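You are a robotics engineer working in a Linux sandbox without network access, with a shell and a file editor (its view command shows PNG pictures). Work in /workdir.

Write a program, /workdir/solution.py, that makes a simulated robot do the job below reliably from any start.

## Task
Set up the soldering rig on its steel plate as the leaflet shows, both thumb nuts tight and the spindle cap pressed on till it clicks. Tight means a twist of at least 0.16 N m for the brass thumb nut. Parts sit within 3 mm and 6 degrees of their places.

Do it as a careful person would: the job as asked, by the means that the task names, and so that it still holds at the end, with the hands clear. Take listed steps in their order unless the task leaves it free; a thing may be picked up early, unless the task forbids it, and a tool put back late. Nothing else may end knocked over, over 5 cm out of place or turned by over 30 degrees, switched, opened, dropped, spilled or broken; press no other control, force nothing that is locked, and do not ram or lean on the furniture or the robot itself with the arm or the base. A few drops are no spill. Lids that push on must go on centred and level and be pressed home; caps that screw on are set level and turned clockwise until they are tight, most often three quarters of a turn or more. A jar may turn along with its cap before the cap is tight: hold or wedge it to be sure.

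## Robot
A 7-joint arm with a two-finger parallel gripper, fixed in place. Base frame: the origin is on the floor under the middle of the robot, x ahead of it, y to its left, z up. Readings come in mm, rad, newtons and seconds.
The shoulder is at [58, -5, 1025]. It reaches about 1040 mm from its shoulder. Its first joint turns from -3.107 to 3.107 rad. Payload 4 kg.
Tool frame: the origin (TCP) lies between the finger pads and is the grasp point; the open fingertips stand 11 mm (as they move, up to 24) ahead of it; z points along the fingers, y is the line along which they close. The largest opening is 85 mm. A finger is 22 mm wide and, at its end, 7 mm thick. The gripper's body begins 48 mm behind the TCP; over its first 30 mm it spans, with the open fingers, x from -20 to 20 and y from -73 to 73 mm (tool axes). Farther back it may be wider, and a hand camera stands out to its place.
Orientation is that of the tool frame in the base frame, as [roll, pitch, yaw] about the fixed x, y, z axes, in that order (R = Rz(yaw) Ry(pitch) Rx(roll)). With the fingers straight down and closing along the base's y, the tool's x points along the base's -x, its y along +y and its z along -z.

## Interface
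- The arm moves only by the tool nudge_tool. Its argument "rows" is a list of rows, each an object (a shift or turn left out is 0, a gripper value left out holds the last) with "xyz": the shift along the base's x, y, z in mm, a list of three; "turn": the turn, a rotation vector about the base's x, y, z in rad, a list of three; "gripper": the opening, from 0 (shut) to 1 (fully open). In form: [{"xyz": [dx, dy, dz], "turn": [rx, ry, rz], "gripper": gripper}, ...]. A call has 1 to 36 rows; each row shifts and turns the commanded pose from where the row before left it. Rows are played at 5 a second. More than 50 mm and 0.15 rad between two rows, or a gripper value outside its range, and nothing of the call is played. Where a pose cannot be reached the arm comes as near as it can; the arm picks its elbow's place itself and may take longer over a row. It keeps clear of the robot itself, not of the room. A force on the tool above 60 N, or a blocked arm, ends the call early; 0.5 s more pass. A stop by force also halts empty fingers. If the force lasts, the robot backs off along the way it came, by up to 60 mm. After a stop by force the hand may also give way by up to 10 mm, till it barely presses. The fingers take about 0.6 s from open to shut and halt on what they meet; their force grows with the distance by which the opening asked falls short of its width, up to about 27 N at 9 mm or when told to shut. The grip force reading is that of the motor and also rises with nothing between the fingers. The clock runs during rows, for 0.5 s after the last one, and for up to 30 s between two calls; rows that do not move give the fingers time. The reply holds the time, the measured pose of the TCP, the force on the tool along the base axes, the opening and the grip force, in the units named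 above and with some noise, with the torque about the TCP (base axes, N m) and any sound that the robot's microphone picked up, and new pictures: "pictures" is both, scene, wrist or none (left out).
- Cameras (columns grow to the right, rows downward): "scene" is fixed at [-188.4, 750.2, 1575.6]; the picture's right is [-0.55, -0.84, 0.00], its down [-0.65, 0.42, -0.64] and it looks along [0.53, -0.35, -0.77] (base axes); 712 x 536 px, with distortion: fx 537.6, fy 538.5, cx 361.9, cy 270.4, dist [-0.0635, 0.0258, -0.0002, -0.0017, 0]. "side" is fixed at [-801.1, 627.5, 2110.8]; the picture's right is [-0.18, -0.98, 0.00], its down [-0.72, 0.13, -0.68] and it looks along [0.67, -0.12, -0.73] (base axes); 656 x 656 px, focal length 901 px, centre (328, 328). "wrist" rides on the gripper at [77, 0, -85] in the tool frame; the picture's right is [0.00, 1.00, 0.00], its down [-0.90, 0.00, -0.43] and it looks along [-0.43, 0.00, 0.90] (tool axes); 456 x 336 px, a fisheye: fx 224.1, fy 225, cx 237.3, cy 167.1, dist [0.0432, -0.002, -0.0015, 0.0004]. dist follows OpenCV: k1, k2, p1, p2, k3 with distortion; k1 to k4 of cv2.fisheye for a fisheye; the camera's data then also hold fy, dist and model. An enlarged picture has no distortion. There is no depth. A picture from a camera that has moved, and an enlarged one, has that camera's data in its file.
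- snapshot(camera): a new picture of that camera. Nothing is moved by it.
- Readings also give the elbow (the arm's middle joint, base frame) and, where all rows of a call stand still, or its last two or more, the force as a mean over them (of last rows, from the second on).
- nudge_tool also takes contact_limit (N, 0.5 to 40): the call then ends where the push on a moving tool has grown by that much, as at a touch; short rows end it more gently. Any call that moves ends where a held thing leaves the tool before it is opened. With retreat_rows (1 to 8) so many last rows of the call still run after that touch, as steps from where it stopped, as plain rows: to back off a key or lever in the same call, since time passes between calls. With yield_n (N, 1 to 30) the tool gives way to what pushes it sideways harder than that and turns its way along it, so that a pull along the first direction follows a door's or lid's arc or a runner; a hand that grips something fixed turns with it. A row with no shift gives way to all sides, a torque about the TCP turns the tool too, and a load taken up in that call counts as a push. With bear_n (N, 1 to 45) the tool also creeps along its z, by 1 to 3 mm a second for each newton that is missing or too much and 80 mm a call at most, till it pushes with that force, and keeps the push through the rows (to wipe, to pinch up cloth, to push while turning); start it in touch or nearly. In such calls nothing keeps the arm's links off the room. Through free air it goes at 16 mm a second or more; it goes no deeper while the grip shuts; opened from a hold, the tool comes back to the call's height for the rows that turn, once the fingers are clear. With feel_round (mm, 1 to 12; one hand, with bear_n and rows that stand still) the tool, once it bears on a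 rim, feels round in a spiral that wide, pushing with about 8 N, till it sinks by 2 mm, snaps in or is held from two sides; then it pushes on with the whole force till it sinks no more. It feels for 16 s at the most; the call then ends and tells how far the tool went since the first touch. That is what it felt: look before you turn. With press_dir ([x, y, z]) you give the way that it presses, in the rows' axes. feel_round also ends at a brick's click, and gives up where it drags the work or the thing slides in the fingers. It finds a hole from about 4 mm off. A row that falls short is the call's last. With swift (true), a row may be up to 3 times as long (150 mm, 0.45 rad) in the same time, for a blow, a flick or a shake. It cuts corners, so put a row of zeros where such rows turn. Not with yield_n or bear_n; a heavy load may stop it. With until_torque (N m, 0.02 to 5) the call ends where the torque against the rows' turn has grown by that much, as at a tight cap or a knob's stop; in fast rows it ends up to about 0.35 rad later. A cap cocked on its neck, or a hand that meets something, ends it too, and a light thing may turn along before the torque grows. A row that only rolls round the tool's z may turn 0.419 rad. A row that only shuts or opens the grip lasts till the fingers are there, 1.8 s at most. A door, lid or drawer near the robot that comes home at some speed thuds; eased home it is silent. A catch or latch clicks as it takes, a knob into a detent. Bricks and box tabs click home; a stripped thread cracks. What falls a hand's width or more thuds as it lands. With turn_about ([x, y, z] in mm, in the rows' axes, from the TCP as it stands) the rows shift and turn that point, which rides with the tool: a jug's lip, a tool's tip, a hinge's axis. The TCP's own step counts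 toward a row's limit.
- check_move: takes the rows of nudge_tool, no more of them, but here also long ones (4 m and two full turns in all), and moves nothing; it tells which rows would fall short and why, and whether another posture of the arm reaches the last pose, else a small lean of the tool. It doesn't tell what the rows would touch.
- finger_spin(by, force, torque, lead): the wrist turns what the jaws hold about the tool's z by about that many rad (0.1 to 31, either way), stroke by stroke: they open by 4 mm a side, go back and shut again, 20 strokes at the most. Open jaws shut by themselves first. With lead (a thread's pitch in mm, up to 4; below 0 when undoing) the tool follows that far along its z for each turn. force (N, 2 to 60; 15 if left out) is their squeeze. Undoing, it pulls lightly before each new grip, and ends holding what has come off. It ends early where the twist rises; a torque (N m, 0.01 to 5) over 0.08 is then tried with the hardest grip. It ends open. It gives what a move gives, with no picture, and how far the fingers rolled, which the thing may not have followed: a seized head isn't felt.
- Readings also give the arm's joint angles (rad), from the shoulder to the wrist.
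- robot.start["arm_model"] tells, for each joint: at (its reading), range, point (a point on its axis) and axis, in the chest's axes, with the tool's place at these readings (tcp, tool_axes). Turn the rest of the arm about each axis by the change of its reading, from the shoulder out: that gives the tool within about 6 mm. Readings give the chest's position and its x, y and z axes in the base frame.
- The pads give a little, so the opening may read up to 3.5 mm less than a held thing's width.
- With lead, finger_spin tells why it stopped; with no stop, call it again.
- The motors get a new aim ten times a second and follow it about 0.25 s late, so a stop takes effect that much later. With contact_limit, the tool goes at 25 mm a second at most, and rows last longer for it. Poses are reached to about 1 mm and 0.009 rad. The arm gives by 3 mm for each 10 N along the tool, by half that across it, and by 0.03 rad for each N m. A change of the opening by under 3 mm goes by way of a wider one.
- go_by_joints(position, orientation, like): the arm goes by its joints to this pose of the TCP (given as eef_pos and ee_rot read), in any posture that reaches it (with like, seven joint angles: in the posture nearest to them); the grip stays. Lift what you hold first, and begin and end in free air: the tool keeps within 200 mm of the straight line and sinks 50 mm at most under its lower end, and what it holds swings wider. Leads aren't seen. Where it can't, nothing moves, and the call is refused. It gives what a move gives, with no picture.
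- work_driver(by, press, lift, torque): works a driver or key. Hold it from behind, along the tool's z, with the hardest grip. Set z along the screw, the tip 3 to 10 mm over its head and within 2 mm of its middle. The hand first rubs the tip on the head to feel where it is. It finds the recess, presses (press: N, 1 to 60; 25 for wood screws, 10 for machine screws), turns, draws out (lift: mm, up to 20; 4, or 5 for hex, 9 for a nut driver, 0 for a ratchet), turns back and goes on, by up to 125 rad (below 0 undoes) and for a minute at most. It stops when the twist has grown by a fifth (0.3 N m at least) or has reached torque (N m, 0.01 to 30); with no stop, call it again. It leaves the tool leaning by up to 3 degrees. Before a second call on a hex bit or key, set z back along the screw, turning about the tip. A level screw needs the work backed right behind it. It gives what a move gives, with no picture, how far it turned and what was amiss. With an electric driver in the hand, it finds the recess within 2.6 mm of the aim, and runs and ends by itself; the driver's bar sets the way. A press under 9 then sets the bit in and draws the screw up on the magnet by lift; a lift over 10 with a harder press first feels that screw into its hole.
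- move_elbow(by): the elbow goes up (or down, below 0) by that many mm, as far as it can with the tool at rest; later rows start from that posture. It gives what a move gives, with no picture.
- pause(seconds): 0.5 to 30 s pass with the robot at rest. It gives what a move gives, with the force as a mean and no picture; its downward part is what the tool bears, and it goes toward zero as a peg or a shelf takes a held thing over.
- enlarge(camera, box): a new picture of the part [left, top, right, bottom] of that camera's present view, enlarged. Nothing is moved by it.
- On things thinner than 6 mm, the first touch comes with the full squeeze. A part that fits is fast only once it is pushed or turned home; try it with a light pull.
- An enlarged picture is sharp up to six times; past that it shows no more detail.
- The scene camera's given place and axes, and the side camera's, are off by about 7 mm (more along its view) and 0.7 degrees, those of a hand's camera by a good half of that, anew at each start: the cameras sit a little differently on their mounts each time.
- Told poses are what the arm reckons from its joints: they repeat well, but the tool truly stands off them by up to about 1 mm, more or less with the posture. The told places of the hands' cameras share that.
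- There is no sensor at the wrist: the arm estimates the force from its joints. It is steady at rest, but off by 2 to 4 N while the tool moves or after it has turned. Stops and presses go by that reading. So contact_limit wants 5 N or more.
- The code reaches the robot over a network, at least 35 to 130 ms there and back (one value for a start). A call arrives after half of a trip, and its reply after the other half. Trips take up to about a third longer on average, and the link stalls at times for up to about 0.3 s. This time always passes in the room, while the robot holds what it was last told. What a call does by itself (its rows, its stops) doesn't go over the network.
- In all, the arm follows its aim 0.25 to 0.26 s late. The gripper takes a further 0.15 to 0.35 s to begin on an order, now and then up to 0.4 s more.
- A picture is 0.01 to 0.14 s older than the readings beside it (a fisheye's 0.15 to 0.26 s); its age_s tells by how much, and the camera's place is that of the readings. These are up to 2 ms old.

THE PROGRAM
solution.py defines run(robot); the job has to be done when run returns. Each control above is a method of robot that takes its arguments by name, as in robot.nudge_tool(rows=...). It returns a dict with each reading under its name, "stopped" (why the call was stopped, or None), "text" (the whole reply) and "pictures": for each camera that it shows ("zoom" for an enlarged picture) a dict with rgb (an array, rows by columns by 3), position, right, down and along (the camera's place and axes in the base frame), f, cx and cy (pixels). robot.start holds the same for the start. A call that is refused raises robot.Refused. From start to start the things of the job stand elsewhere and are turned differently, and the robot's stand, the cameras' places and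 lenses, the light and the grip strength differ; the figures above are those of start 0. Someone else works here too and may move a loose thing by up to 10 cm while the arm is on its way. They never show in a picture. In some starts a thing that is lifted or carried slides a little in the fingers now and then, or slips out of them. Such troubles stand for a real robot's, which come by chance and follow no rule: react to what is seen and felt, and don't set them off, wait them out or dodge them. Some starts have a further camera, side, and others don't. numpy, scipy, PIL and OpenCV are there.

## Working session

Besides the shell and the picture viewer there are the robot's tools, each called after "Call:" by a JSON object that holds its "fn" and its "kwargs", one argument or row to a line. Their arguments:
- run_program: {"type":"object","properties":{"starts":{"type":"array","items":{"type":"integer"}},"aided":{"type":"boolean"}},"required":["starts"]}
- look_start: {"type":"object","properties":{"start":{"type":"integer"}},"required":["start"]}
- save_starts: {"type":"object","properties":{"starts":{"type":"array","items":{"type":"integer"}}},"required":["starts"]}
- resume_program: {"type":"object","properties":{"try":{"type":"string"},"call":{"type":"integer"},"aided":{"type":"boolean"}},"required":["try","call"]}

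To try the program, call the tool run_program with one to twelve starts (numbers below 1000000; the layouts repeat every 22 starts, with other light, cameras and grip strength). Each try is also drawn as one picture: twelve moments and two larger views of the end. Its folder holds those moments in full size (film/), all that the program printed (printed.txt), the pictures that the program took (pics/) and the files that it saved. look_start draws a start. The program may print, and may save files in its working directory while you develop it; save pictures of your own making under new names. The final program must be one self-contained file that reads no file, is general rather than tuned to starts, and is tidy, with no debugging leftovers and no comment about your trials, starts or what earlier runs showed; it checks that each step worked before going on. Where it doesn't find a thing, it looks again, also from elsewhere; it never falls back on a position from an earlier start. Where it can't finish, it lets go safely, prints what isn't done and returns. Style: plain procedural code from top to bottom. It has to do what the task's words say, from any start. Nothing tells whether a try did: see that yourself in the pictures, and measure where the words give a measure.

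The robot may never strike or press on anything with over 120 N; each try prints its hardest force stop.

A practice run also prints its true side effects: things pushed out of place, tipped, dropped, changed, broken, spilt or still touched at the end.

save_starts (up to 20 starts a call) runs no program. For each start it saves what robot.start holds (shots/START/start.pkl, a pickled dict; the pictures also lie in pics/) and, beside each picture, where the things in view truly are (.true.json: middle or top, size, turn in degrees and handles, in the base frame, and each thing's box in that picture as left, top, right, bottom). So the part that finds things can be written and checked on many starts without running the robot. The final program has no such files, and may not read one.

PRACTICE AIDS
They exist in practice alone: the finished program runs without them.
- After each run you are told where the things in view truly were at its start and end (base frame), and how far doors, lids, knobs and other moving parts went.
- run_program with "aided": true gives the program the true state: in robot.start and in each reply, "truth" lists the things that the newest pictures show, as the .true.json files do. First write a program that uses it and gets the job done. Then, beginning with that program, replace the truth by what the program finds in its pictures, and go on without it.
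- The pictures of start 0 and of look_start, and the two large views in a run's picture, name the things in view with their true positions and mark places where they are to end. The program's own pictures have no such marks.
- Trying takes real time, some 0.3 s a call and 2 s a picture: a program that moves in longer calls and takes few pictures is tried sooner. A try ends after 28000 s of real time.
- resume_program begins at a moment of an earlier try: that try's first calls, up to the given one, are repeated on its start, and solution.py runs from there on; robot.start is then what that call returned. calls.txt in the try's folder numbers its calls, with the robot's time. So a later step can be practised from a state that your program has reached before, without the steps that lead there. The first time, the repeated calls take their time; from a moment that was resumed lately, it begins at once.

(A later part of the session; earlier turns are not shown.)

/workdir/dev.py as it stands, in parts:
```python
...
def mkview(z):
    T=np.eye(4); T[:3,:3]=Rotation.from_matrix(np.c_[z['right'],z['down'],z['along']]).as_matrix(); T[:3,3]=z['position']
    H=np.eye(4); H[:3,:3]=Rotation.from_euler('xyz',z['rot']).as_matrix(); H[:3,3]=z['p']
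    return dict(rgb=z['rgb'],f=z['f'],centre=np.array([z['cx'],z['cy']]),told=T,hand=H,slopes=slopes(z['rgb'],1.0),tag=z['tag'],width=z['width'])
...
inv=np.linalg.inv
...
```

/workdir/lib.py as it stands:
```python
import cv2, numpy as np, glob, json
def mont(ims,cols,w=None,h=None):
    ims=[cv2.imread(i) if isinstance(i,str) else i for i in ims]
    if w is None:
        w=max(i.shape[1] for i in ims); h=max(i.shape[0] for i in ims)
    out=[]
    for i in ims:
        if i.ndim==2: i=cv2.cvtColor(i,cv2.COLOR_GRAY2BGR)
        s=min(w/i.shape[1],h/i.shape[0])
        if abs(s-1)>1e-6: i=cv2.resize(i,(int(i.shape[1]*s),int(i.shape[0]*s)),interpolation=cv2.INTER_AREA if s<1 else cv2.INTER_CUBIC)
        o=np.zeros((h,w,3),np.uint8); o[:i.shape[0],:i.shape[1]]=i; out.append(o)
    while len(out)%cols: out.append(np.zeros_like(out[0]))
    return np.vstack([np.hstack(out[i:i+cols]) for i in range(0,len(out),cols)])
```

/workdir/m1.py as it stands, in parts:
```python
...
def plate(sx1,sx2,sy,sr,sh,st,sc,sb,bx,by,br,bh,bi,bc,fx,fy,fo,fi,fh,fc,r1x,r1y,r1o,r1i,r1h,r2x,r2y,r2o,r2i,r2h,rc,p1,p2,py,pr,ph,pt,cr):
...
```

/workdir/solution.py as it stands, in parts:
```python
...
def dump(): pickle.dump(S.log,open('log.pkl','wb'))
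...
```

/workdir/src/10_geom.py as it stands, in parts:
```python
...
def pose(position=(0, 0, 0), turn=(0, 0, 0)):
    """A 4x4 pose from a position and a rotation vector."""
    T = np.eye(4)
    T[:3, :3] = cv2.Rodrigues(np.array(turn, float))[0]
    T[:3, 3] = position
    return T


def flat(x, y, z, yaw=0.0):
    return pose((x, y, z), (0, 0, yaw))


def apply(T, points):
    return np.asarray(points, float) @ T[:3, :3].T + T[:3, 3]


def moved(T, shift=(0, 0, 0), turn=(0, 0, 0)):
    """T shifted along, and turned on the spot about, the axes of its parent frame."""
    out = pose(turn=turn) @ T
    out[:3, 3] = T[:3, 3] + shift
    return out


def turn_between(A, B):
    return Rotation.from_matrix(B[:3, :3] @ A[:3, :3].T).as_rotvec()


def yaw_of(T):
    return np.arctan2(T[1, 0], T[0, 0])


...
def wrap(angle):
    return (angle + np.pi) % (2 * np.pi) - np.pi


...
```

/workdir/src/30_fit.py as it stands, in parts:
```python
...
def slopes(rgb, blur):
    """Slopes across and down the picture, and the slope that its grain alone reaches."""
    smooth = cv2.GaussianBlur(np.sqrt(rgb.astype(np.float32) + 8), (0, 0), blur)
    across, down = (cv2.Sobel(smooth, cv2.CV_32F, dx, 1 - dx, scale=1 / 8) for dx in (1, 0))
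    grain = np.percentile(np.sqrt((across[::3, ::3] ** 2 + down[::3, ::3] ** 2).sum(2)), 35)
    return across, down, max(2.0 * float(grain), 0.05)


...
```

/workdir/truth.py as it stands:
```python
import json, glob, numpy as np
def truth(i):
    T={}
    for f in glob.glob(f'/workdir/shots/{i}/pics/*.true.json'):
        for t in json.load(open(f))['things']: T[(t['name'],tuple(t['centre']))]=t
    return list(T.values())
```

View /workdir/start0/pics/000_scene.png

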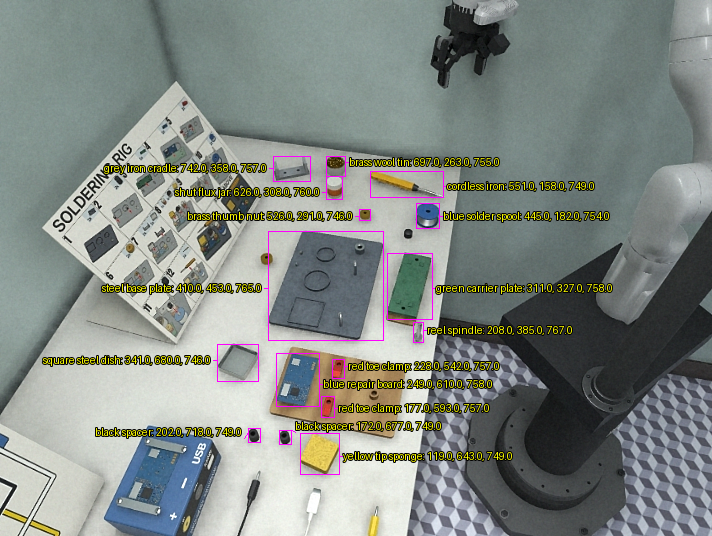

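```bash
cd /workdir; python -c "
from truth import *
import pickle
for t in truth(0): print(t)
s=pickle.load(open('shots/0/start.pkl','rb'))
for k,v in s.items():
    if k!='pictures' and k!='text': print(k,v)
for c,p in s['pictures'].items(): print(c,{k:v for k,v in p.items() if k!='rgb'})
"; cat exp.py
```

```text
{'name': 'steel base plate', 'centre': [410.0, 453.0, 765.0], 'size': [240.0, 176.0, 51.0], 'yaw': -45.0, 'tilt': 0, 'foot_top_z': [740.0, 791.0], 'box': [268, 231, 383, 340]}
{'name': 'green carrier plate', 'centre': [311.0, 327.0, 758.0], 'size': [150.0, 56.0, 9.0], 'yaw': -48.0, 'tilt': 0, 'foot_top_z': [754.0, 763.0], 'box': [387, 253, 432, 319]}
{'name': 'blue repair board', 'centre': [249.0, 610.0, 758.0], 'size': [92.0, 49.0, 3.0], 'yaw': -45.0, 'tilt': 0, 'foot_top_z': [756.0, 759.0], 'box': [276, 353, 319, 406]}
{'name': 'black spacer', 'centre': [202.0, 718.0, 749.0], 'size': [16.0, 16.0, 18.0], 'yaw': 55.0, 'tilt': 0, 'foot_top_z': [740.0, 758.0], 'box': [248, 428, 260, 442]}
{'name': 'red toe clamp', 'centre': [177.0, 593.0, 757.0], 'size': [32.0, 14.0, 8.0], 'yaw': -45.0, 'tilt': 0, 'foot_top_z': [753.0, 761.0], 'box': [321, 396, 334, 417]}
{'name': 'black spacer', 'centre': [172.0, 677.0, 749.0], 'size': [16.0, 16.0, 18.0], 'yaw': 147.0, 'tilt': 0, 'foot_top_z': [740.0, 758.0], 'box': [279, 430, 291, 444]}
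{'name': 'red toe clamp', 'centre': [228.0, 542.0, 757.0], 'size': [32.0, 14.0, 8.0], 'yaw': -45.0, 'tilt': 0, 'foot_top_z': [753.0, 761.0], 'box': [332, 359, 344, 378]}
{'name': 'reel spindle', 'centre': [208.0, 385.0, 767.0], 'size': [16.0, 16.0, 54.0], 'yaw': 151.0, 'tilt': 0, 'foot_top_z': [740.0, 794.0], 'box': [413, 322, 423, 342]}
{'name': 'blue solder spool', 'centre': [445.0, 182.0, 754.0], 'size': [50.0, 48.0, 28.0], 'yaw': 123.0, 'tilt': 0, 'foot_top_z': [740.0, 768.0], 'box': [416, 203, 439, 228]}
{'name': 'square steel dish', 'centre': [341.0, 680.0, 746.0], 'size': [54.0, 54.0, 13.0], 'yaw': 35.0, 'tilt': 0, 'foot_top_z': [740.0, 753.0], 'box': [217, 344, 258, 381]}
{'name': 'yellow tip sponge', 'centre': [119.0, 643.0, 749.0], 'size': [47.0, 47.0, 18.0], 'yaw': -147.0, 'tilt': 0, 'foot_top_z': [740.0, 758.0], 'box': [300, 433, 339, 474]}
{'name': 'brass wool tin', 'centre': [697.0, 263.0, 755.0], 'size': [46.0, 46.0, 31.0], 'yaw': 23.0, 'tilt': 0, 'foot_top_z': [740.0, 771.0], 'box': [326, 156, 345, 176]}
{'name': 'shut flux jar', 'centre': [626.0, 308.0, 760.0], 'size': [34.0, 34.0, 40.0], 'yaw': 31.0, 'tilt': 0, 'foot_top_z': [740.0, 780.0], 'box': [326, 176, 342, 199]}
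{'name': 'grey iron cradle', 'centre': [742.0, 358.0, 757.0], 'size': [80.0, 28.0, 35.0], 'yaw': -106.0, 'tilt': 0, 'foot_top_z': [740.0, 775.0], 'box': [273, 156, 310, 181]}
{'name': 'cordless iron', 'centre': [551.0, 158.0, 749.0], 'size': [181.0, 19.0, 19.0], 'yaw': 32.0, 'tilt': 0, 'foot_top_z': [740.0, 759.0], 'box': [370, 171, 443, 197]}
{'name': 'brass thumb nut', 'centre': [526.0, 291.0, 746.0], 'size': [24.0, 23.0, 13.0], 'yaw': 174.0, 'tilt': 0, 'foot_top_z': [740.0, 753.0], 'box': [359, 209, 370, 220]}
stopped None
clock 0.0
eef_pos [529.2, 60.7, 1011.2]
ee_rot [-3.14, 0.002, -3.14]
ft_force [0.0, 0.0, 0.0]
ft_torque [0.0, 0.0, 0.0]
width 85.2
gripper_force 0.0
joint angles [-0.428, 0.592, -0.956, 1.415, 0.483, 1.381, 2.604]
elbow [266.2, -103.0, 1376.9]
chest position [-0.1, -0.1, 1024.8]
chest axes [[1.0, 0.0004, 0.0], [-0.0004, 1.0, 0.0], [0.0, 0.0, 1.0]]
arm_model {'at': [-0.42743, 0.59132, -0.95679, 1.41476, 0.48398, 1.38038, 2.60403], 'range': [[-3.05433, 3.05433], [-2.19911, 2.19911], [-3.05433, 3.05433], [0.03491, 2.53073], [-3.05433, 3.05433], [-2.04204, 2.04204], [-3.05433, 3.05433]], 'point': [[60.0, 0.0, -128.4], [57.8, -4.9, 0.0], [161.8, -59.3, 174.7], [266.2, -102.8, 352.2], [439.6, 7.2, 315.9], [528.8, 60.6, 295.9], [529.0, 60.6, 128.5]], 'axis': [[0.0, 0.0, 1.0], [0.4145, 0.9101, 0.0], [-0.5073, 0.231, -0.8302], [-0.3787, 0.8056, 0.4556], [-0.8435, -0.503, 0.1883], [-0.5124, 0.8587, -0.0016], [-0.0016, 0.0009, 1.0]], 'slides': [False, False, False, False, False, False, False], 'tcp': [529.2, 60.5, -13.6], 'tool_axes': [[-1.0, -0.0005, -0.0016], [-0.0005, 1.0, -0.0009], [0.0016, -0.0009, -1.0]]}
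scene {'position': array([-188.4,  750.2, 1575.6]), 'right': array([-0.5455, -0.8381,  0.    ]), 'down': array([-0.6463,  0.4207, -0.6366]), 'along': array([ 0.5336, -0.3473, -0.7712]), 'f': 537.6, 'cx': 361.9, 'cy': 270.4, 'fy': 538.5, 'dist': array([-0.0635,  0.0258, -0.0002, -0.0017,  0.    ]), 'model': 'radial', 'age_s': 0.118}
wrist {'position': array([ 452.6,   60.1, 1095.4]), 'right': array([-7.e-04,  1.e+00, -5.e-04]), 'down': array([9.022e-01, 9.000e-04, 4.312e-01]), 'along': array([ 4.312e-01, -2.000e-04, -9.022e-01]), 'f': 224.1, 'cx': 237.3, 'cy': 167.1, 'fy': 225.0, 'dist': array([ 0.0432, -0.002 , -0.0015,  0.0004]), 'model': 'fisheye', 'age_s': 0.225}
side {'position': array([-801.1,  627.5, 2110.8]), 'right': array([-0.1769, -0.9842,  0.    ]), 'down': array([-0.7178,  0.129 , -0.6842]), 'along': array([ 0.6735, -0.121 , -0.7293]), 'f': 901.2, 'cx': 328.0, 'cy': 328.0, 'age_s': 0.068}
def camtcp(z):
    R=np.c_[z['right'],z['down'],z['along']]@np.array([[0,1,0],[-.9022,0,-.4312],[-.4312,0,.9022]])
    return z['position']-R@[77,0,-85]
def scene_zoom(P,tag,cam='scene'):
    c=S.robot.start['pictures'][cam]; d=np.array(P)-c['position']; z=d@c['along']
    u,v=c['cx']+c['f']*(d@c['right'])/z,c['cy']+c['f']*(d@c['down'])/z
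    zoombox([u-59,v-45,u+59,v+45],tag,cam)
def nud(rows,**kw):
    r=upd(S.robot.nudge_tool(rows=rows,**kw)); print('  ',S.p,r['ee_rot'],'F',r['ft_force'],r['ft_torque'],r['stopped'],r['clock']); return r
def run(robot):
    init(robot); S.psi=0
    c=np.array([392.5,341,748]); Rp=rz(np.radians(-46.8))
    for P,t in (([242,558,760],'spindle'),([104,558,750],'nut'),([430,150,750],'cap'),([642,269,755],'cradle'),(c+Rp@[60,-46,10],'bush')): scene_zoom(P,t)
    gorel(c+[0,0,100],-135)
    print('settle')
    for k in range(5):
        r=upd(robot.pause(seconds=0.5)); print('  ',S.p,r['ee_rot'],r['ft_force'])
    for k in range(2):
        z=zoom(c,60,'x'); print('   camtcp',camtcp(z))
    print('corrections')
    for d in ([.3,0,0],[.3,0,0],[-.3,0,0],[-.3,0,0],[0,1,0],[0,-1,0],[0,0,-.5],[0,0,-20],[0,0,20]):
        print(d); nud([dict(xyz=d)]); r=upd(robot.pause(seconds=0.5)); print('  ',S.p,r['ee_rot'])
    S.cp=S.cp+[0,0,-.5]
    for k,f in enumerate(([24,-48,20],[92,-46,10],[62,22,3],[38,73,3],[-8,22,3],[-84,22,3],[-100,-48,20])):
        P=c+Rp@f
        for rel in ((-60,-180,-300) if k%2==0 else (-300,-180,-60)):
            gorel(np.r_[P[:2],835],rel,still=3,quiet=True); zoom(P,60 if k in(4,5) else 46,'feat%d'%k)
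    # touch plate and table with shut fingers
    for P,top in ((c+Rp@[-40,-40,0],748),(np.array([470,110,740]),740)):
        go(np.r_[S.cp[:2],860],S.cR,quiet=True)
        gorel(np.r_[P[:2],860],-180,grip=0); go(np.r_[P[:2],top+32],S.cR,still=3)
        zoom(S.p+[0,0,-24],45,'touch')
        print('touch',top)
        nud([dict(xyz=[0,0,-1])]*14,contact_limit=6); nud([dict(xyz=[0,0,0])]*3)
        zoom(S.p+[0,0,-24],45,'touch')
        for k in range(3): nud([dict(xyz=[0,0,-1])]+[dict(xyz=[0,0,0])]*3)
        for k in range(7): nud([dict(xyz=[0,0,1])]+[dict(xyz=[0,0,0])]*3)
        S.cp=S.p.copy()
    go(np.r_[S.cp[:2],860],S.cR,quiet=True)
    for g in (1,0.7,0.5,0.3,0.15,0):
        grip(g); zoom(S.p+[0,0,-8],max(42,105*g),f'fing')
    r=robot.snapshot(camera='scene'); scene_zoom(S.p+[0,0,60],'hand'); scene_zoom(S.p+[0,0,60],'hand','side')
    dump()
    print(' '*2500)
```

```bash
cd /workdir; cat > t1.py <<'E'
from dev import *
for r in ('003_start0','006_start8','007_start8'):
    L=[z for z in pickle.load(open(f'runs/{r}/log.pkl','rb')) if z['cam']=='wrist' and 'dist' not in z]
    print(r,len(L))
    A=[];B=[]
    for z in L:
        v=mkview(z) if False else None
        T=np.eye(4); T[:3,:3]=np.c_[z['right'],z['down'],z['along']]; T[:3,3]=z['position']
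        H=np.eye(4); H[:3,:3]=Rotation.from_euler('xyz',z['rot']).as_matrix(); H[:3,3]=z['p']
        M=inv(H)@T; A.append(np.r_[M[:3,3],np.degrees(Rotation.from_matrix(M[:3,:3]@np.array([[0,1,0],[-.9022,0,-.4312],[-.4312,0,.9022]])).as_rotvec()),np.degrees(yaw_of(H))])
    A=np.array(A); print(A[:,:6].mean(0),A[:,:6].std(0))
    if r[:3]=='007': print(A)
for i in range(20):
    s=pickle.load(open(f'shots/{i}/start.pkl','rb')); z=s['pictures']['wrist']
    T=np.eye(4); T[:3,:3]=np.c_[z['right'],z['down'],z['along']]; T[:3,3]=z['position']
    H=np.eye(4); H[:3,:3]=Rotation.from_euler('xyz',s['ee_rot']).as_matrix(); H[:3,3]=s['eef_pos']
    M=inv(H)@T; print(i,M[:3,3],M[:3,2].round(4),s['chest position'],s['eef_pos'],s['joint angles'],s['pictures']['scene']['position'])
E
python t1.py
```

```text
003_start0 12
[ 77.1   -0.37 -84.02  -0.06   0.02   0.01] [0.45 0.38 0.12 0.11 0.04 0.05]
006_start8 73
[ 76.84   0.06 -84.11  -0.     0.06   0.04] [0.57 0.63 0.16 0.04 0.04 0.03]
007_start8 33
[ 77.11  -0.1  -84.19  -0.01   0.06   0.03] [0.63 0.54 0.15 0.04 0.04 0.03]
[[ 77.47   0.39 -84.11  -0.03   0.1    0.06  91.1 ]
 [ 77.47   0.39 -84.11  -0.03   0.1    0.06  91.1 ]
 [ 76.54   0.89 -84.32   0.06   0.02   0.04 163.06]
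 [ 77.66  -0.05 -84.06   0.01   0.04   0.05  43.09]
 [ 76.23  -0.87 -84.05  -0.07   0.11   0.06 -76.83]
 [ 76.37  -0.93 -84.2   -0.06   0.11   0.05 -85.71]
 [ 77.8   -0.31 -84.14   0.02  -0.     0.05  34.09]
 [ 76.33   0.76 -84.33   0.01   0.09  -0.04 154.07]
 [ 76.72   0.79 -83.97   0.04   0.04   0.03 158.42]
 [ 77.52  -0.35 -84.    -0.04  -0.03   0.01  38.79]
 [ 76.26  -0.65 -84.35  -0.03   0.14   0.09 -81.3 ]
 [ 76.11  -0.58 -84.11  -0.03   0.14   0.05 -78.61]
 [ 77.77  -0.23 -84.1    0.02   0.04   0.07  41.6 ]
 [ 76.54   0.71 -84.11  -0.03   0.07   0.04 161.69]
 [ 76.4    0.6  -84.25   0.01   0.1   -0.01 166.67]
 [ 77.77   0.11 -84.13  -0.04   0.05   0.08  46.81]
 [ 76.21  -0.81 -83.89   0.02   0.04  -0.06 -73.34]
 [ 76.6   -0.75 -84.25  -0.04   0.08   0.   -64.8 ]
 [ 77.68   0.24 -84.1   -0.02  -0.     0.04  55.18]
 [ 76.29   0.72 -84.13  -0.03   0.04   0.07 175.1 ]
 [ 76.43   0.56 -83.98   0.02   0.07   0.01 179.11]
 [ 77.65   0.27 -84.05   0.05   0.03   0.11  59.13]
 [ 76.54  -0.72 -84.2    0.01   0.05   0.06 -60.96]
 [ 77.61  -0.17 -84.21   0.03   0.08  -0.    51.39]
 [ 77.61  -0.17 -84.21   0.01   0.1    0.    51.39]
 [ 77.4   -0.4  -84.1    0.04   0.08   0.01  15.41]
 [ 77.61  -0.03 -84.2    0.05   0.07   0.    15.41]
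 [ 77.64  -0.46 -84.44  -0.07   0.01   0.02  15.41]
 [ 77.74  -0.43 -84.44  -0.07   0.01   0.02  15.41]
 [ 77.64  -0.46 -84.44  -0.07   0.01   0.02  15.41]
 [ 77.74  -0.43 -84.44  -0.07   0.01   0.02  15.41]
 [ 77.64  -0.46 -84.44  -0.07   0.01   0.02  15.41]
 [ 77.74  -0.43 -84.44  -0.07   0.01   0.02  15.41]]
0 [ 76.43  -0.61 -84.35] [-0.43  0.    0.9 ] [-0.1, -0.1, 1024.8] [529.2, 60.7, 1011.2] [-0.428, 0.592, -0.956, 1.415, 0.483, 1.381, 2.604] [-188.4  750.2 1575.6]
1 [ 75.83   0.83 -84.15] [-0.43 -0.    0.9 ] [0.0, -0.1, 1024.9] [379.9, 388.7, 989.6] [0.895, 0.504, 0.026, 1.372, -0.012, 1.265, 2.269] [-255.1  445.6 1602.3]
2 [ 77.4    0.67 -84.1 ] [-0.43  0.    0.9 ] [-0.0, -0.1, 1024.8] [450.0, 95.1, 1088.5] [-0.553, 0.438, -1.213, 1.452, 0.408, 1.529, 2.498] [-237.7  580.8 1495.5]
3 [ 77.1    0.39 -84.3 ] [-0.43  0.    0.9 ] [-0.0, 0.2, 1024.9] [434.2, 306.4, 1004.6] [0.545, 0.461, -0.218, 1.407, 0.099, 1.285, 2.374] [-331.3  376.6 1643.6]
4 [ 77.43   0.21 -84.16] [-0.43 -0.    0.9 ] [-0.0, 0.0, 1024.9] [-76.1, 368.1, 1048.8] [1.325, 0.302, -0.794, 1.59, 0.22, 1.344, 0.993] [-300.8  540.1 1600.9]
5 [ 76.97  -0.78 -84.35] [-0.43  0.    0.9 ] [-0.1, -0.1, 1024.7] [76.7, 452.9, 994.5] [1.492, 0.389, -0.054, 1.541, 0.021, 1.213, 1.592] [-295.6  894.3 1368.9]
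6 [ 76.2   0.8 -84.1] [-0.43 -0.    0.9 ] [-0.0, -0.0, 1024.8] [8.9, 459.6, 1033.4] [1.677, 0.382, -0.003, 1.421, 0.002, 1.339, 1.463] [  25.9  932.5 1526.3]
7 [ 77.4   -0.84 -84.2 ] [-0.43 -0.    0.9 ] [-0.0, 0.0, 1024.7] [156.0, 433.0, 1039.9] [1.285, 0.337, -0.093, 1.47, 0.031, 1.337, 1.763] [-376.1  298.1 1478. ]
8 [ 76.5    0.69 -84.2 ] [-0.43 -0.    0.9 ] [-0.1, 0.0, 1024.7] [328.2, 322.0, 1053.7] [0.873, 0.269, -0.002, 1.517, 0.0, 1.356, 2.269] [-356.9  372.5 1434.1]
9 [ 77.9   -0.04 -84.2 ] [-0.43  0.    0.9 ] [-0.1, -0.2, 1025.0] [417.0, 314.3, 1034.0] [0.621, 0.419, -0.152, 1.37, 0.063, 1.358, 2.37] [-226.4  929.2 1360.9]
10 [ 76.9   -0.78 -84.  ] [-0.43  0.    0.9 ] [-0.1, -0.2, 1024.6] [254.3, 383.2, 992.7] [1.105, 0.337, 0.009, 1.625, -0.003, 1.18, 2.047] [-255.9  653.1 1583. ]
11 [ 77.7   -1.03 -84.1 ] [-0.43 -0.    0.9 ] [-0.1, 0.1, 1024.7] [237.8, 394.2, 1028.3] [1.138, 0.314, -0.009, 1.538, 0.002, 1.29, 1.997] [-349.8  775.7 1427.2]
12 [ 77.23  -0.44 -84.35] [-0.43  0.    0.9 ] [-0.0, 0.2, 1024.8] [372.0, 248.3, 982.7] [0.489, 0.29, -0.232, 1.738, 0.073, 1.121, 2.398] [-449.8  410.8 1439.4]
13 [ 76.9    0.67 -83.9 ] [-0.43 -0.    0.9 ] [-0.0, 0.3, 1024.9] [479.5, 255.6, 1022.3] [0.272, 0.497, -0.45, 1.332, 0.215, 1.361, 2.423] [-248.3  332.7 1539.1]
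14 [ 77.84  -0.11 -83.99] [-0.43  0.    0.9 ] [-0.1, -0.2, 1024.7] [123.9, 442.9, 984.6] [1.412, 0.384, -0.016, 1.583, 0.003, 1.175, 1.71] [-276.1  492.  1626.4]
15 [ 76.    -0.91 -84.2 ] [-0.43  0.    0.9 ] [-0.2, -0.1, 1024.9] [310.8, 338.9, 1083.5] [0.906, 0.264, -0.033, 1.428, 0.009, 1.449, 2.204] [-182.6  470.1 1629.6]
16 [ 77.87   0.32 -83.84] [-0.43 -0.    0.9 ] [0.1, -0.1, 1024.8] [439.5, -82.0, 1055.9] [-2.466, -0.696, -1.435, 1.578, -0.689, 1.653, -2.136] [ -74.9  613.1 1338.1]
17 [ 76.8    0.57 -84.1 ] [-0.43  0.    0.9 ] [-0.1, 0.1, 1024.6] [542.4, -38.2, 984.3] [0.354, 0.518, 0.7, 1.475, -0.34, 1.272, -2.759] [-257.7  520.5 1410.9]
18 [ 76.4   0.1 -84.2] [-0.43  0.    0.9 ] [0.0, 0.0, 1024.9] [202.4, 413.1, 1066.4] [1.236, 0.305, 0.0, 1.426, 0.0, 1.41, 1.906] [ 127.1  846.  1595. ]
19 [ 76.93   0.89 -84.15] [-0.43  0.    0.9 ] [0.0, 0.1, 1024.8] [117.3, 443.9, 1026.3] [1.414, 0.351, -0.037, 1.491, 0.016, 1.299, 1.689] [-206.9  726.1 1629.1]
```

```bash
cd /workdir; cat > t1.py <<'E'
from dev import *
from truth import truth
for i in range(20):
    s=pickle.load(open(f'shots/{i}/start.pkl','rb')); z=s['pictures']['scene']
    c=z['position']+z['along']*(740-z['position'][2])/z['along'][2]
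    sh=np.array([58,-5]); d=c[:2]-sh; a0=np.arctan2(d[1],d[0])
    T=truth(i); P=np.array([t['centre'][:2] for t in T])-sh
    az=np.degrees(wrap(np.arctan2(P[:,1],P[:,0])-a0)); r=np.hypot(*P.T)
    t=P@[-np.sin(a0),np.cos(a0)]; rr=P@[np.cos(a0),np.sin(a0)]
    pl=[k for k,x in enumerate(T) if 'base plate' in x['name']][0]
    print(i,'centre r %.0f az %.0f'%(np.hypot(*d),np.degrees(a0)),'plate r %.0f daz %.0f'%(r[pl],az[pl]),'daz %.0f..%.0f'%(az.min(),az.max()),'t %.0f..%.0f'%(t.min(),t.max()),'rad %.0f..%.0f'%(rr.min(),rr.max()), len(T))
E
python t1.py; python - <<'E'
import pickle
L=pickle.load(open('/workdir/runs/003_start0/log.pkl','rb'))
for z in L: print(z['cam'],z['tag'],z.get('box'),z['rgb'].shape,z['f'],z['cx'],z['cy'],z['p'])
E
```

```text
0 centre r 504 az 49 plate r 578 daz 4 daz -30..36 t -304..381 rad 392..724 16
1 centre r 567 az 41 plate r 516 daz 5 daz -34..46 t -262..413 rad 370..687 16
2 centre r 600 az 39 plate r 705 daz 3 daz -18..42 t -247..450 rad 440..808 16
3 centre r 392 az 57 plate r 474 daz -2 daz -42..42 t -386..388 rad 261..613 16
4 centre r 568 az 58 plate r 574 daz 0 daz -39..34 t -359..381 rad 368..890 16
5 centre r 571 az 55 plate r 589 daz -2 daz -37..39 t -376..421 rad 441..754 16
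6 centre r 442 az 55 plate r 516 daz -2 daz -37..38 t -343..325 rad 355..713 16
7 centre r 633 az 55 plate r 586 daz 3 daz -34..38 t -303..380 rad 372..879 16
8 centre r 487 az 49 plate r 481 daz -3 daz -44..37 t -321..338 rad 290..643 16
9 centre r 519 az 48 plate r 585 daz 1 daz -36..38 t -296..403 rad 373..719 16
10 centre r 430 az 51 plate r 471 daz 2 daz -33..49 t -275..390 rad 308..715 16
11 centre r 444 az 57 plate r 465 daz -2 daz -33..39 t -314..377 rad 276..710 16
12 centre r 458 az 58 plate r 534 daz 3 daz -39..45 t -350..386 rad 259..697 16
13 centre r 487 az 43 plate r 514 daz 10 daz -35..47 t -277..454 rad 300..737 16
14 centre r 452 az 41 plate r 523 daz 7 daz -38..48 t -283..450 rad 290..692 16
15 centre r 525 az 57 plate r 576 daz -1 daz -41..37 t -318..370 rad 361..848 16
16 centre r 589 az 6 plate r 538 daz -1 daz -33..47 t -213..429 rad 323..728 16
17 centre r 545 az 35 plate r 622 daz 5 daz -22..41 t -241..418 rad 452..810 16
18 centre r 410 az 39 plate r 525 daz 1 daz -29..48 t -322..376 rad 334..806 16
19 centre r 490 az 64 plate r 539 daz 0 daz -42..30 t -412..276 rad 341..831 16
wrist  None (336, 456, 3) 224.1 237.3 167.1 [ 410.3  452.6 1000.2]
wrist full [0, 0, 456, 336] (456, 456, 3) 106.3 227.8 227.8 [ 410.3  452.6 1000.2]
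wrist half [120, 50, 350, 280] (456, 456, 3) 373.5 233.2 232.7 [ 410.3  452.6 1000.2]
wrist plate0 [np.float64(127.67265742364648), np.float64(27.893004592945317), np.float64(347.67265742364646), np.float64(247.89300459294532)] (456, 456, 3) 377.7 226.1 295.2 [409.7 452.5 898.4]
wrist plate-90 [np.float64(126.92533241878556), np.float64(27.11679926605646), np.float64(346.92533241878556), np.float64(247.11679926605646)] (456, 456, 3) 377.2 228.5 297.4 [410.5 452.5 898.7]
wrist plate-180 [np.float64(126.88283994124347), np.float64(28.354773962192297), np.float64(346.88283994124345), np.float64(248.3547739621923)] (456, 456, 3) 377.9 228.5 295.2 [410.6 452.3 898.6]
wrist plate-270 [np.float64(126.81114862520425), np.float64(28.87362195293514), np.float64(346.8111486252043), np.float64(248.87362195293514)] (456, 456, 3) 378.6 228.5 292.9 [410.  452.2 898.3]
wrist c6 [np.float64(197.62303845574363), np.float64(120.25450828370964), np.float64(277.62303845574365), np.float64(200.25450828370964)] (456, 456, 3) 1248.5 223.6 268.6 [410.6 452.9 838.2]
wrist c3 [np.float64(157.62303845574363), np.float64(80.25450828370964), np.float64(317.62303845574365), np.float64(240.25450828370964)] (456, 456, 3) 586.1 225.7 249.4 [410.6 452.9 838.2]
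wrist  None (336, 456, 3) 224.1 237.3 167.1 [410.6 452.9 838.2]
wrist fing1 [np.float64(177.3), np.float64(172.63358559126596), np.float64(297.3), np.float64(292.63358559126596)] (456, 456, 3) 753.2 229.0 -20.0 [410.4 452.8 838.2]
wrist fing0.5 [np.float64(177.3), np.float64(172.63358559126596), np.float64(297.3), np.float64(292.63358559126596)] (456, 456, 3) 753.2 229.0 -20.0 [410.4 452.8 838.2]
wrist fing0.2 [np.float64(177.3), np.float64(172.63358559126596), np.float64(297.3), np.float64(292.63358559126596)] (456, 456, 3) 753.2 229.0 -20.0 [410.4 452.8 838.2]
wrist fing0 [np.float64(177.3), np.float64(172.63358559126596), np.float64(297.3), np.float64(292.63358559126596)] (456, 456, 3) 753.2 229.0 -20.0 [410.4 452.8 838.2]
wrist  None (336, 456, 3) 224.1 237.3 167.1 [410.4 452.8 838.2]
```

```bash
cd /workdir; cat > src/00_head.py <<'E'
"""Sets up the soldering rig on its steel plate. Lengths are in mm, angles in rad, poses are 4x4 matrices."""
import itertools

import cv2
import numpy as np
from numpy.linalg import inv, norm
from scipy.spatial.transform import Rotation

TABLE = 740.0
SHOULDER = np.array([58.0, -5.0, 1025.0])
UPPER_ARM, FOREARM, WRIST_TO_TCP = 420.8, 314.3, 309.5
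CAMERA_MOUNT = np.array([[0, -0.902257, -0.431199, 76.9], [1, 0, 0, 0],
                         [0, -0.431199, 0.902257, -84.15], [0, 0, 0, 1]])
COLOURS = {k: 0 for k in "black steel grey white brass sponge amber wood red orange blue green wool shiny".split()}

now = {"offset": np.zeros(3), "mount error": np.eye(4)}


E
cat > src/20_arm.py <<'E'
# ---------------------------------------------------------------- moving the arm

def bearing(point):
    return np.arctan2(point[1] - SHOULDER[1], point[0] - SHOULDER[0])


def distance_out(point):
    return np.hypot(point[0] - SHOULDER[0], point[1] - SHOULDER[1])


def stance(bearing_angle, out, z, heading=-np.pi, lean_x=0.0, lean_y=0.0):
    """A hand pose given round the shoulder. Heading is where the camera looks, counted from straight out."""
    down = pose(turn=(lean_x, lean_y, 0)) @ flat(0, 0, 0, heading) @ np.diag([-1.0, 1, -1, 1])
    return flat(*SHOULDER[:2], 0, bearing_angle) @ flat(out, 0, z) @ down


def stance_of(T):
    """The figures that stance() makes T from, with the heading in the range that the last joint covers."""
    local = flat(0, 0, 0, -bearing(T[:3, 3])) @ T
    axis = np.cross([0, 0, -1], local[:3, 2])
    lean = axis * np.arccos(np.clip(-local[2, 2], -1, 1)) / max(norm(axis), 1e-9)
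    heading = (yaw_of(pose(turn=-lean) @ local) + np.pi) % (2 * np.pi) - 2 * np.pi
    return np.array([bearing(T[:3, 3]), distance_out(T[:3, 3]), T[2, 3], heading, *lean[:2]])


def note(reply):
    """Keep the readings of a reply."""
    hand = pose(reply["eef_pos"] + now["offset"], Rotation.from_euler("xyz", reply["ee_rot"]).as_rotvec())
    now.update(hand=hand, width=reply["width"], force=np.array(reply["ft_force"]),
               joints=np.array(reply["joint angles"]), stopped=reply["stopped"], text=reply["text"])
    return reply


def rows_along(poses):
    return [dict(xyz=(b - a)[:3, 3].tolist(), turn=turn_between(a, b).tolist()) for a, b in zip(poses, poses[1:])]


def straight(start, goal, step=45.0):
    shift, turn = (goal - start)[:3, 3], turn_between(start, goal)
    count = int(max(norm(shift) / step, norm(turn) / 0.13)) + 1
    return rows_along([moved(start, shift * k, turn * k) for k in np.linspace(0, 1, count + 1)])


def curved(start, goal):
    """Rows that swing round the shoulder and keep the last joint inside its range."""
    a, b = stance_of(start), stance_of(goal)
    for count in itertools.count(1):
        rows = rows_along([stance(*(a + (b - a) * k)) for k in np.linspace(0, 1, count + 1)])
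        if all(norm(row["xyz"]) < 48 and norm(row["turn"]) < 0.145 for row in rows):
            return rows


def play(robot, rows, rest=0, **options):
    """Play rows, then rest for some rows. Tells whether they ran to their end."""
    rows = rows + [dict(xyz=[0, 0, 0])] * rest
    for first in range(0, len(rows), 36):
        if note(robot.nudge_tool(rows=rows[first:first + 36], **options))["stopped"]:
            return False
    return True


def unfold(robot, goal):
    """Go by the joints to a pose, in the posture with the elbow up."""
    like = [bearing(goal[:3, 3]), 0.5, 0, 1.3, 0, 1.3, wrap(stance_of(goal)[3] + np.pi)]
    note(robot.go_by_joints(position=(goal[:3, 3] - now["offset"]).tolist(), like=[float(q) for q in like],
                            orientation=Rotation.from_matrix(goal[:3, :3]).as_euler("xyz").tolist()))


E
cat > src/25_look.py <<'E'
# ---------------------------------------------------------------- taking pictures

def view_of(picture):
    told = pose(picture["position"], Rotation.from_matrix(
        np.c_[picture["right"], picture["down"], picture["along"]]).as_rotvec())
    return dict(rgb=picture["rgb"], f=picture["f"], centre=np.array([picture["cx"], picture["cy"]]),
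                told=told, slopes=slopes(picture["rgb"], 1.0))


def look(robot, points):
    """An enlarged picture from the hand's camera that holds these points."""
    lens = robot.start["pictures"]["wrist"]
    rays = apply(inv(now["hand"] @ CAMERA_MOUNT @ now["mount error"]), points)
    rays = rays[:, :2] / np.maximum(rays[:, 2:], 20)
    half = max(np.ptp(rays, axis=0).max() / 2, 0.17)
    window = (rays.max(0) + rays.min(0)) / 2 + half * np.stack(np.meshgrid([-1, 0, 1], [-1, 0, 1]), -1)
    matrix = np.array([[lens["f"], 0, lens["cx"]], [0, lens["fy"], lens["cy"]], [0, 0, 1]])
    u, v = cv2.fisheye.distortPoints(window, matrix, np.array(lens["dist"], float)).transpose(2, 0, 1)
    size = np.array(lens["rgb"].shape[1::-1])
    low = np.clip([u[:, 0].max(), v[0].max()], 0, size - 40)
    high = np.clip([u[:, 2].min(), v[2].min()], low + 40, size)
    view = view_of(robot.enlarge(camera="wrist", box=[int(round(b)) for b in (*low, *high)])["pictures"]["zoom"])
    view["hand"] = view["told"] @ inv(CAMERA_MOUNT)
    now["offset"] = now["offset"] + (view["hand"] - now["hand"])[:3, 3]
    now["hand"] = view["hand"]
    return view


E
cat > build.sh <<'E'
#!/bin/bash
# usage: build.sh [extra files]
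cd /workdir; cat src/[0-9]*.py "$@" > solution.py; python -m py_compile solution.py && wc -l solution.py
E
chmod +x build.sh
cat > x_survey.py <<'E'
import pickle, time
np.set_printoptions(precision=2, suppress=True, linewidth=200)
def run(robot):
    note(robot.start); log=[]
    def keep(v,tag):
        log.append(dict({k:x for k,x in v.items() if k!='slopes'},tag=tag,width=now['width'],joints=now['joints'],offset=now['offset'].copy()))
    sc=robot.start['pictures']['scene']
    c=sc['position']+sc['along']*(TABLE-sc['position'][2])/sc['along'][2]; b0=bearing(c)
    R=np.radians
    for k,(db,out,lean) in enumerate(((-12,460,22),(-8,600,0),(8,500,0),(24,600,0),(40,540,0))):
        goal=stance(b0+R(db),out,1060,-np.pi/2,-R(lean))
        if k==0 and (now['joints'][1]<0 or abs(now['joints'][2])>1.5): unfold(robot,goal)
        play(robot,curved(now['hand'],goal),rest=2)
        print(k,(now['hand']-goal)[:3,3],now['joints'],now['stopped'])
        F=flat(*SHOULDER[:2],0,b0+R(db))
        t0=10 if lean==0 else -190; hh=150 if lean==0 else 170
        for r in (330,570,810):
            keep(look(robot,apply(F,[[r+a*150,t0+b*hh,TABLE] for a in(-1,1) for b in(-1,1)])),'survey')
        if k in (0,2,4):
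            v=view_of(robot.enlarge(camera='wrist',box=[28,0,446,250])['pictures']['zoom']); v['hand']=v['told']@inv(CAMERA_MOUNT); keep(v,'wide')
        if k==2:
            keep(look(robot,apply(now['hand'],[[a*14,b*52,z] for a in(-1,1) for b in(-1,1) for z in(-28,14)])),'fing')
            play(robot,[dict(gripper=0.58)],rest=4)
            keep(look(robot,apply(now['hand'],[[a*14,b*35,z] for a in(-1,1) for b in(-1,1) for z in(-19,24)])),'fing')
            play(robot,[dict(gripper=1)],rest=2)
    pickle.dump(log,open('log.pkl','wb'))
    print(' '*2500)
E
./build.sh x_survey.py; python - <<'E'
exec(open('/workdir/solution.py').read())
T=stance(.7,500,900,-1.2,.3,-.2); print(stance_of(T)); print(stance(0,460,1060,-np.pi/2,-.38)); print(stance(0,460,1060,-np.pi/2,-.38)@CAMERA_MOUNT); print(len(curved(T,stance(0,460,1060,-5,-.38))))
E
```

```text
365 solution.py
[  0.7 500.  900.   -1.2   0.3  -0.2]
[[  -0.      1.      0.    518.  ]
 [   0.93    0.     -0.37   -5.  ]
 [  -0.37   -0.     -0.93 1060.  ]
 [   0.      0.      0.      1.  ]]
[[   1.      0.      0.    518.  ]
 [   0.     -0.68   -0.74   97.63]
 [  -0.      0.74   -0.68 1109.62]
 [   0.      0.      0.      1.  ]]
32
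```

Call:
{"fn": "run_program", "kwargs": {
  "starts": [16,0,2,19]
}}

```text
start 16: the program ran to its end; ended at 25 s after 28 calls; force stops 0; side effects: none; picture: runs/008_start16/film.png
truly, at the start (base frame, mm): steel base plate middle [594.0, 39.0, 765.0], turned -174.0 degrees; green carrier plate middle [390.0, 35.0, 758.0], turned -90.0 degrees; blue repair board middle [544.0, 316.0, 758.0], turned -90.0 degrees; black spacer middle [663.0, 170.0, 749.0], turned 76.0 degrees; red toe clamp middle [482.0, 355.0, 757.0], turned -90.0 degrees; black spacer middle [726.0, 252.0, 749.0], turned -175.0 degrees; red toe clamp middle [482.0, 283.0, 757.0], turned -90.0 degrees; reel spindle middle [420.0, 461.0, 767.0], turned 167.0 degrees; blue solder spool middle [518.0, 207.0, 754.0], turned 85.0 degrees; square steel dish middle [655.0, 234.0, 746.0], turned -72.0 degrees; yellow tip sponge middle [750.0, 399.0, 749.0], turned -91.0 degrees; brass wool tin middle [653.0, -162.0, 755.0], turned -92.0 degrees; shut flux jar middle [738.0, -131.0, 760.0], turned 40.0 degrees; grey iron cradle middle [544.0, -147.0, 757.0], turned 11.0 degrees; cordless iron middle [399.0, -181.0, 749.0], turned 110.0 degrees; brass thumb nut middle [668.0, 338.0, 746.0], turned 109.0 degrees
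truly, at the end (base frame, mm): steel base plate middle [594.0, 39.0, 765.0], turned -174.0 degrees; green carrier plate middle [390.0, 35.0, 758.0], turned -90.0 degrees; blue repair board middle [544.0, 316.0, 758.0], turned -90.0 degrees; black spacer middle [663.0, 170.0, 749.0], turned 76.0 degrees; red toe clamp middle [482.0, 355.0, 757.0], turned -90.0 degrees; black spacer middle [726.0, 252.0, 749.0], turned -175.0 degrees; red toe clamp middle [482.0, 283.0, 757.0], turned -90.0 degrees; reel spindle middle [420.0, 461.0, 767.0], turned 167.0 degrees; blue solder spool middle [518.0, 207.0, 754.0], turned 85.0 degrees; square steel dish middle [655.0, 234.0, 746.0], turned -72.0 degrees; yellow tip sponge middle [750.0, 399.0, 749.0], turned -91.0 degrees; brass wool tin middle [653.0, -162.0, 755.0], turned -92.0 degrees; shut flux jar middle [738.0, -131.0, 760.0], turned 40.0 degrees; grey iron cradle middle [544.0, -147.0, 757.0], turned 11.0 degrees; cordless iron middle [399.0, -181.0, 749.0], turned 110.0 degrees; brass thumb nut middle [668.0, 338.0, 746.0], turned 109.0 degrees

start 0: the program ran to its end; ended at 18 s after 27 calls; force stops 0; side effects: none; picture: runs/008_start0/film.png
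truly, at the start (base frame, mm): steel base plate middle [410.0, 453.0, 765.0], turned -45.0 degrees; green carrier plate middle [311.0, 327.0, 758.0], turned -48.0 degrees; blue repair board middle [249.0, 610.0, 758.0], turned -45.0 degrees; black spacer middle [202.0, 718.0, 749.0], turned 55.0 degrees; red toe clamp middle [177.0, 593.0, 757.0], turned -45.0 degrees; black spacer middle [172.0, 677.0, 749.0], turned 147.0 degrees; red toe clamp middle [228.0, 542.0, 757.0], turned -45.0 degrees; reel spindle middle [208.0, 385.0, 767.0], turned 151.0 degrees; blue solder spool middle [445.0, 182.0, 754.0], turned 123.0 degrees; square steel dish middle [341.0, 680.0, 746.0], turned 35.0 degrees; yellow tip sponge middle [119.0, 643.0, 749.0], turned -147.0 degrees; brass wool tin middle [697.0, 263.0, 755.0], turned 23.0 degrees; shut flux jar middle [626.0, 308.0, 760.0], turned 31.0 degrees; grey iron cradle middle [742.0, 358.0, 757.0], turned -106.0 degrees; cordless iron middle [551.0, 158.0, 749.0], turned 32.0 degrees; brass thumb nut middle [526.0, 291.0, 746.0], turned 174.0 degrees
truly, at the end (base frame, mm): steel base plate middle [410.0, 453.0, 765.0], turned -45.0 degrees; green carrier plate middle [311.0, 327.0, 758.0], turned -48.0 degrees; blue repair board middle [249.0, 610.0, 758.0], turned -45.0 degrees; black spacer middle [202.0, 718.0, 749.0], turned 55.0 degrees; red toe clamp middle [177.0, 593.0, 757.0], turned -45.0 degrees; black spacer middle [172.0, 677.0, 749.0], turned 147.0 degrees; red toe clamp middle [228.0, 542.0, 757.0], turned -45.0 degrees; reel spindle middle [208.0, 385.0, 767.0], turned 151.0 degrees; blue solder spool middle [445.0, 182.0, 754.0], turned 123.0 degrees; square steel dish middle [341.0, 680.0,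 746.0], turned 35.0 degrees; yellow tip sponge middle [119.0, 643.0, 749.0], turned -147.0 degrees; brass wool tin middle [697.0, 263.0, 755.0], turned 23.0 degrees; shut flux jar middle [626.0, 308.0, 760.0], turned 31.0 degrees; grey iron cradle middle [742.0, 358.0, 757.0], turned -106.0 degrees; cordless iron middle [551.0, 158.0, 749.0], turned 32.0 degrees; brass thumb nut middle [526.0, 291.0, 746.0], turned 174.0 degrees

start 2: the program ran to its end; ended at 15 s after 27 calls; force stops 0; side effects: none; picture: runs/008_start2/film.png
truly, at the start (base frame, mm): steel base plate middle [583.0, 466.0, 765.0], turned -120.0 degrees; green carrier plate middle [408.0, 380.0, 758.0], turned -45.0 degrees; blue repair board middle [355.0, 645.0, 758.0], turned -45.0 degrees; black spacer middle [372.0, 330.0, 749.0], turned -103.0 degrees; red toe clamp middle [283.0, 629.0, 757.0], turned -45.0 degrees; black spacer middle [427.0, 525.0, 749.0], turned 63.0 degrees; red toe clamp middle [334.0, 578.0, 757.0], turned -45.0 degrees; reel spindle middle [150.0, 583.0, 767.0], turned 39.0 degrees; blue solder spool middle [541.0, 213.0, 754.0], turned -30.0 degrees; square steel dish middle [435.0, 690.0, 746.0], turned -40.0 degrees; yellow tip sponge middle [468.0, 762.0, 749.0], turned 52.0 degrees; brass wool tin middle [843.0, 307.0, 755.0], turned 148.0 degrees; shut flux jar middle [723.0, 241.0, 760.0], turned 158.0 degrees; grey iron cradle middle [765.0, 404.0, 757.0], turned 144.0 degrees; cordless iron middle [669.0, 301.0, 749.0], turned -148.0 degrees; brass thumb nut middle [211.0, 694.0, 746.0], turned 33.0 degrees
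truly, at the end (base frame, mm): steel base plate middle [583.0, 466.0, 765.0], turned -120.0 degrees; green carrier plate middle [408.0, 380.0, 758.0], turned -45.0 degrees; blue repair board middle [355.0, 645.0, 758.0], turned -45.0 degrees; black spacer middle [372.0, 330.0, 749.0], turned -103.0 degrees; red toe clamp middle [283.0, 629.0, 757.0], turned -45.0 degrees; black spacer middle [427.0, 525.0, 749.0], turned 63.0 degrees; red toe clamp middle [334.0, 578.0, 757.0], turned -45.0 degrees; reel spindle middle [150.0, 583.0, 767.0], turned 39.0 degrees; blue solder spool middle [541.0, 213.0, 754.0], turned -30.0 degrees; square steel dish middle [435.0, 690.0, 746.0], turned -40.0 degrees; yellow tip sponge middle [468.0, 762.0, 749.0], turned 52.0 degrees; brass wool tin middle [843.0, 307.0, 755.0], turned 148.0 degrees; shut flux jar middle [723.0, 241.0, 760.0], turned 158.0 degrees; grey iron cradle middle [765.0, 404.0, 757.0], turned 144.0 degrees; cordless iron middle [669.0, 301.0, 749.0], turned -148.0 degrees; brass thumb nut middle [211.0, 694.0, 746.0], turned 33.0 degrees

start 19: the program ran to its end; ended at 15 s after 27 calls; force stops 0; side effects: none; picture: runs/008_start19/film.png
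truly, at the start (base frame, mm): steel base plate middle [293.0, 480.0, 765.0], turned -49.0 degrees; green carrier plate middle [183.0, 368.0, 758.0], turned -50.0 degrees; blue repair board middle [122.0, 630.0, 758.0], turned -41.0 degrees; black spacer middle [21.0, 521.0, 757.0], turned 101.0 degrees; red toe clamp middle [52.0, 609.0, 757.0], turned -41.0 degrees; black spacer middle [320.0, 698.0, 749.0], turned -161.0 degrees; red toe clamp middle [106.0, 562.0, 757.0], turned -41.0 degrees; reel spindle middle [296.0, 804.0, 767.0], turned 43.0 degrees; blue solder spool middle [481.0, 167.0, 754.0], turned -87.0 degrees; square steel dish middle [450.0, 542.0, 746.0], turned 117.0 degrees; yellow tip sponge middle [222.0, 831.0, 749.0], turned -28.0 degrees; brass wool tin middle [694.0, 354.0, 755.0], turned 144.0 degrees; shut flux jar middle [177.0, 691.0, 760.0], turned -87.0 degrees; grey iron cradle middle [672.0, 442.0, 757.0], turned 16.0 degrees; cordless iron middle [526.0, 352.0, 749.0], turned -134.0 degrees; brass thumb nut middle [248.0, 705.0, 746.0], turned -125.0 degrees
truly, at the end (base frame, mm): steel base plate middle [293.0, 480.0, 765.0], turned -49.0 degrees; green carrier plate middle [183.0, 368.0, 758.0], turned -50.0 degrees; blue repair board middle [122.0, 630.0, 758.0], turned -41.0 degrees; black spacer middle [21.0, 521.0, 757.0], turned 101.0 degrees; red toe clamp middle [52.0, 609.0, 757.0], turned -41.0 degrees; black spacer middle [320.0, 698.0, 749.0], turned -161.0 degrees; red toe clamp middle [106.0, 562.0, 757.0], turned -41.0 degrees; reel spindle middle [296.0, 804.0, 767.0], turned 43.0 degrees; blue solder spool middle [481.0, 167.0, 754.0], turned -87.0 degrees; square steel dish middle [450.0, 542.0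, 746.0], turned 117.0 degrees; yellow tip sponge middle [222.0, 831.0, 749.0], turned -28.0 degrees; brass wool tin middle [694.0, 354.0, 755.0], turned 144.0 degrees; shut flux jar middle [177.0, 691.0, 760.0], turned -87.0 degrees; grey iron cradle middle [672.0, 442.0, 757.0], turned 16.0 degrees; cordless iron middle [526.0, 352.0, 749.0], turned -134.0 degrees; brass thumb nut middle [248.0, 705.0, 746.0], turned -125.0 degrees
```

```bash
cd /workdir; ls runs; for r in runs/00[89]* runs/01[01]*; do echo $r; head -c 900 $r/printed.txt; tail -2 $r/calls.txt; done
```

```text
002_start0
003_start0
004_start8
005_start8
006_start8
007_start8
008_start0
008_start16
008_start19
008_start2
runs/008_start0
0 [-0.06 -0.02  0.1 ] [ 0.48  0.47 -0.64  1.38  0.62  1.57  1.06] None
1 [-0.02  0.17 -0.19] [ 0.49  0.81 -0.68  0.71  0.48  1.73  1.36] None
2 [-0.53 -0.49  0.02] [ 0.54  0.57 -0.84  1.21  0.41  1.52  1.25] None
3 [-0.19  0.42 -0.14] [ 1.04  0.83 -0.78  0.7   0.56  1.75  1.32] None
4 [ 0.33 -0.4  -0.22] [ 1.15  0.69 -0.9   1.04  0.53  1.62  1.23] None
                                                                                                                                                                                                                                                                                                                                                                                                                                                                                                                                                                 26 17.8 s enlarge
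27 17.9 s enlarge
runs/008_start16
0 [0.35 0.49 0.  ] [0.16 0.4  0.06 1.38 0.35 1.46 1.3 ] None
1 [-0.29 -0.38  0.24] [-0.07  0.75 -0.04  0.71  0.03  1.68  1.57] None
2 [-0.38  0.01  0.24] [ 0.16  0.46 -0.1   1.22  0.05  1.47  1.54] None
3 [-0.41  0.88 -0.32] [ 0.45  0.75 -0.18  0.72  0.12  1.68  1.52] None
4 [ 0.41 -0.44 -0.38] [ 0.65  0.57 -0.27  1.05  0.15  1.54  1.48] None
                                                                                                                                                                                                                                                                                                                                                                                                                                                                                                                                                                           27 24.7 s enlarge
28 24.8 s enlarge
runs/008_start19
0 [ 0.32 -0.27  0.2 ] [1.31 0.39 0.25 1.4  0.29 1.44 1.34] None
1 [-0.3   0.04 -0.3 ] [ 1.01  0.73  0.11  0.75 -0.07  1.67  1.61] None
2 [-0.31  0.06  0.12] [ 1.27  0.45  0.03  1.24 -0.01  1.46  1.58] None
3 [-0.34  0.33 -0.18] [ 1.52  0.74 -0.04  0.72  0.02  1.68  1.56] None
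4 [ 0.96 -0.3   0.17] [ 1.71  0.56 -0.21  1.06  0.11  1.53  1.49] None
                                                                                                                                                                                                                                                                                                                                                                                                                                                                                                                                                                        26 14.6 s enlarge
27 14.7 s enlarge
runs/008_start2
0 [-0.11  0.04 -0.2 ] [ 0.26  0.5  -0.74  1.37  0.66  1.6   1.03] None
1 [ 0.08 -0.29 -0.17] [ 0.29  0.83 -0.77  0.71  0.55  1.74  1.34] None
2 [-0.48  0.21  0.26] [ 0.33  0.6  -0.92  1.21  0.47  1.54  1.22] None
3 [-0.55 -0.27  0.14] [ 0.83  0.84 -0.85  0.72  0.61  1.75  1.3 ] None
4 [ 0.55 -0.24  0.02] [ 0.95  0.71 -0.97  1.05  0.57  1.63  1.2 ] None
                                                                                                                                                                                                                                                                                                                                                                                                                                                                                                                                                                 26 15.2 s enlarge
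27 15.3 s enlarge
runs/01[01]*head: cannot open 'runs/01[01]*/printed.txt' for reading: No such file or directory
tail: cannot open 'runs/01[01]*/calls.txt' for reading: No such file or directory
```

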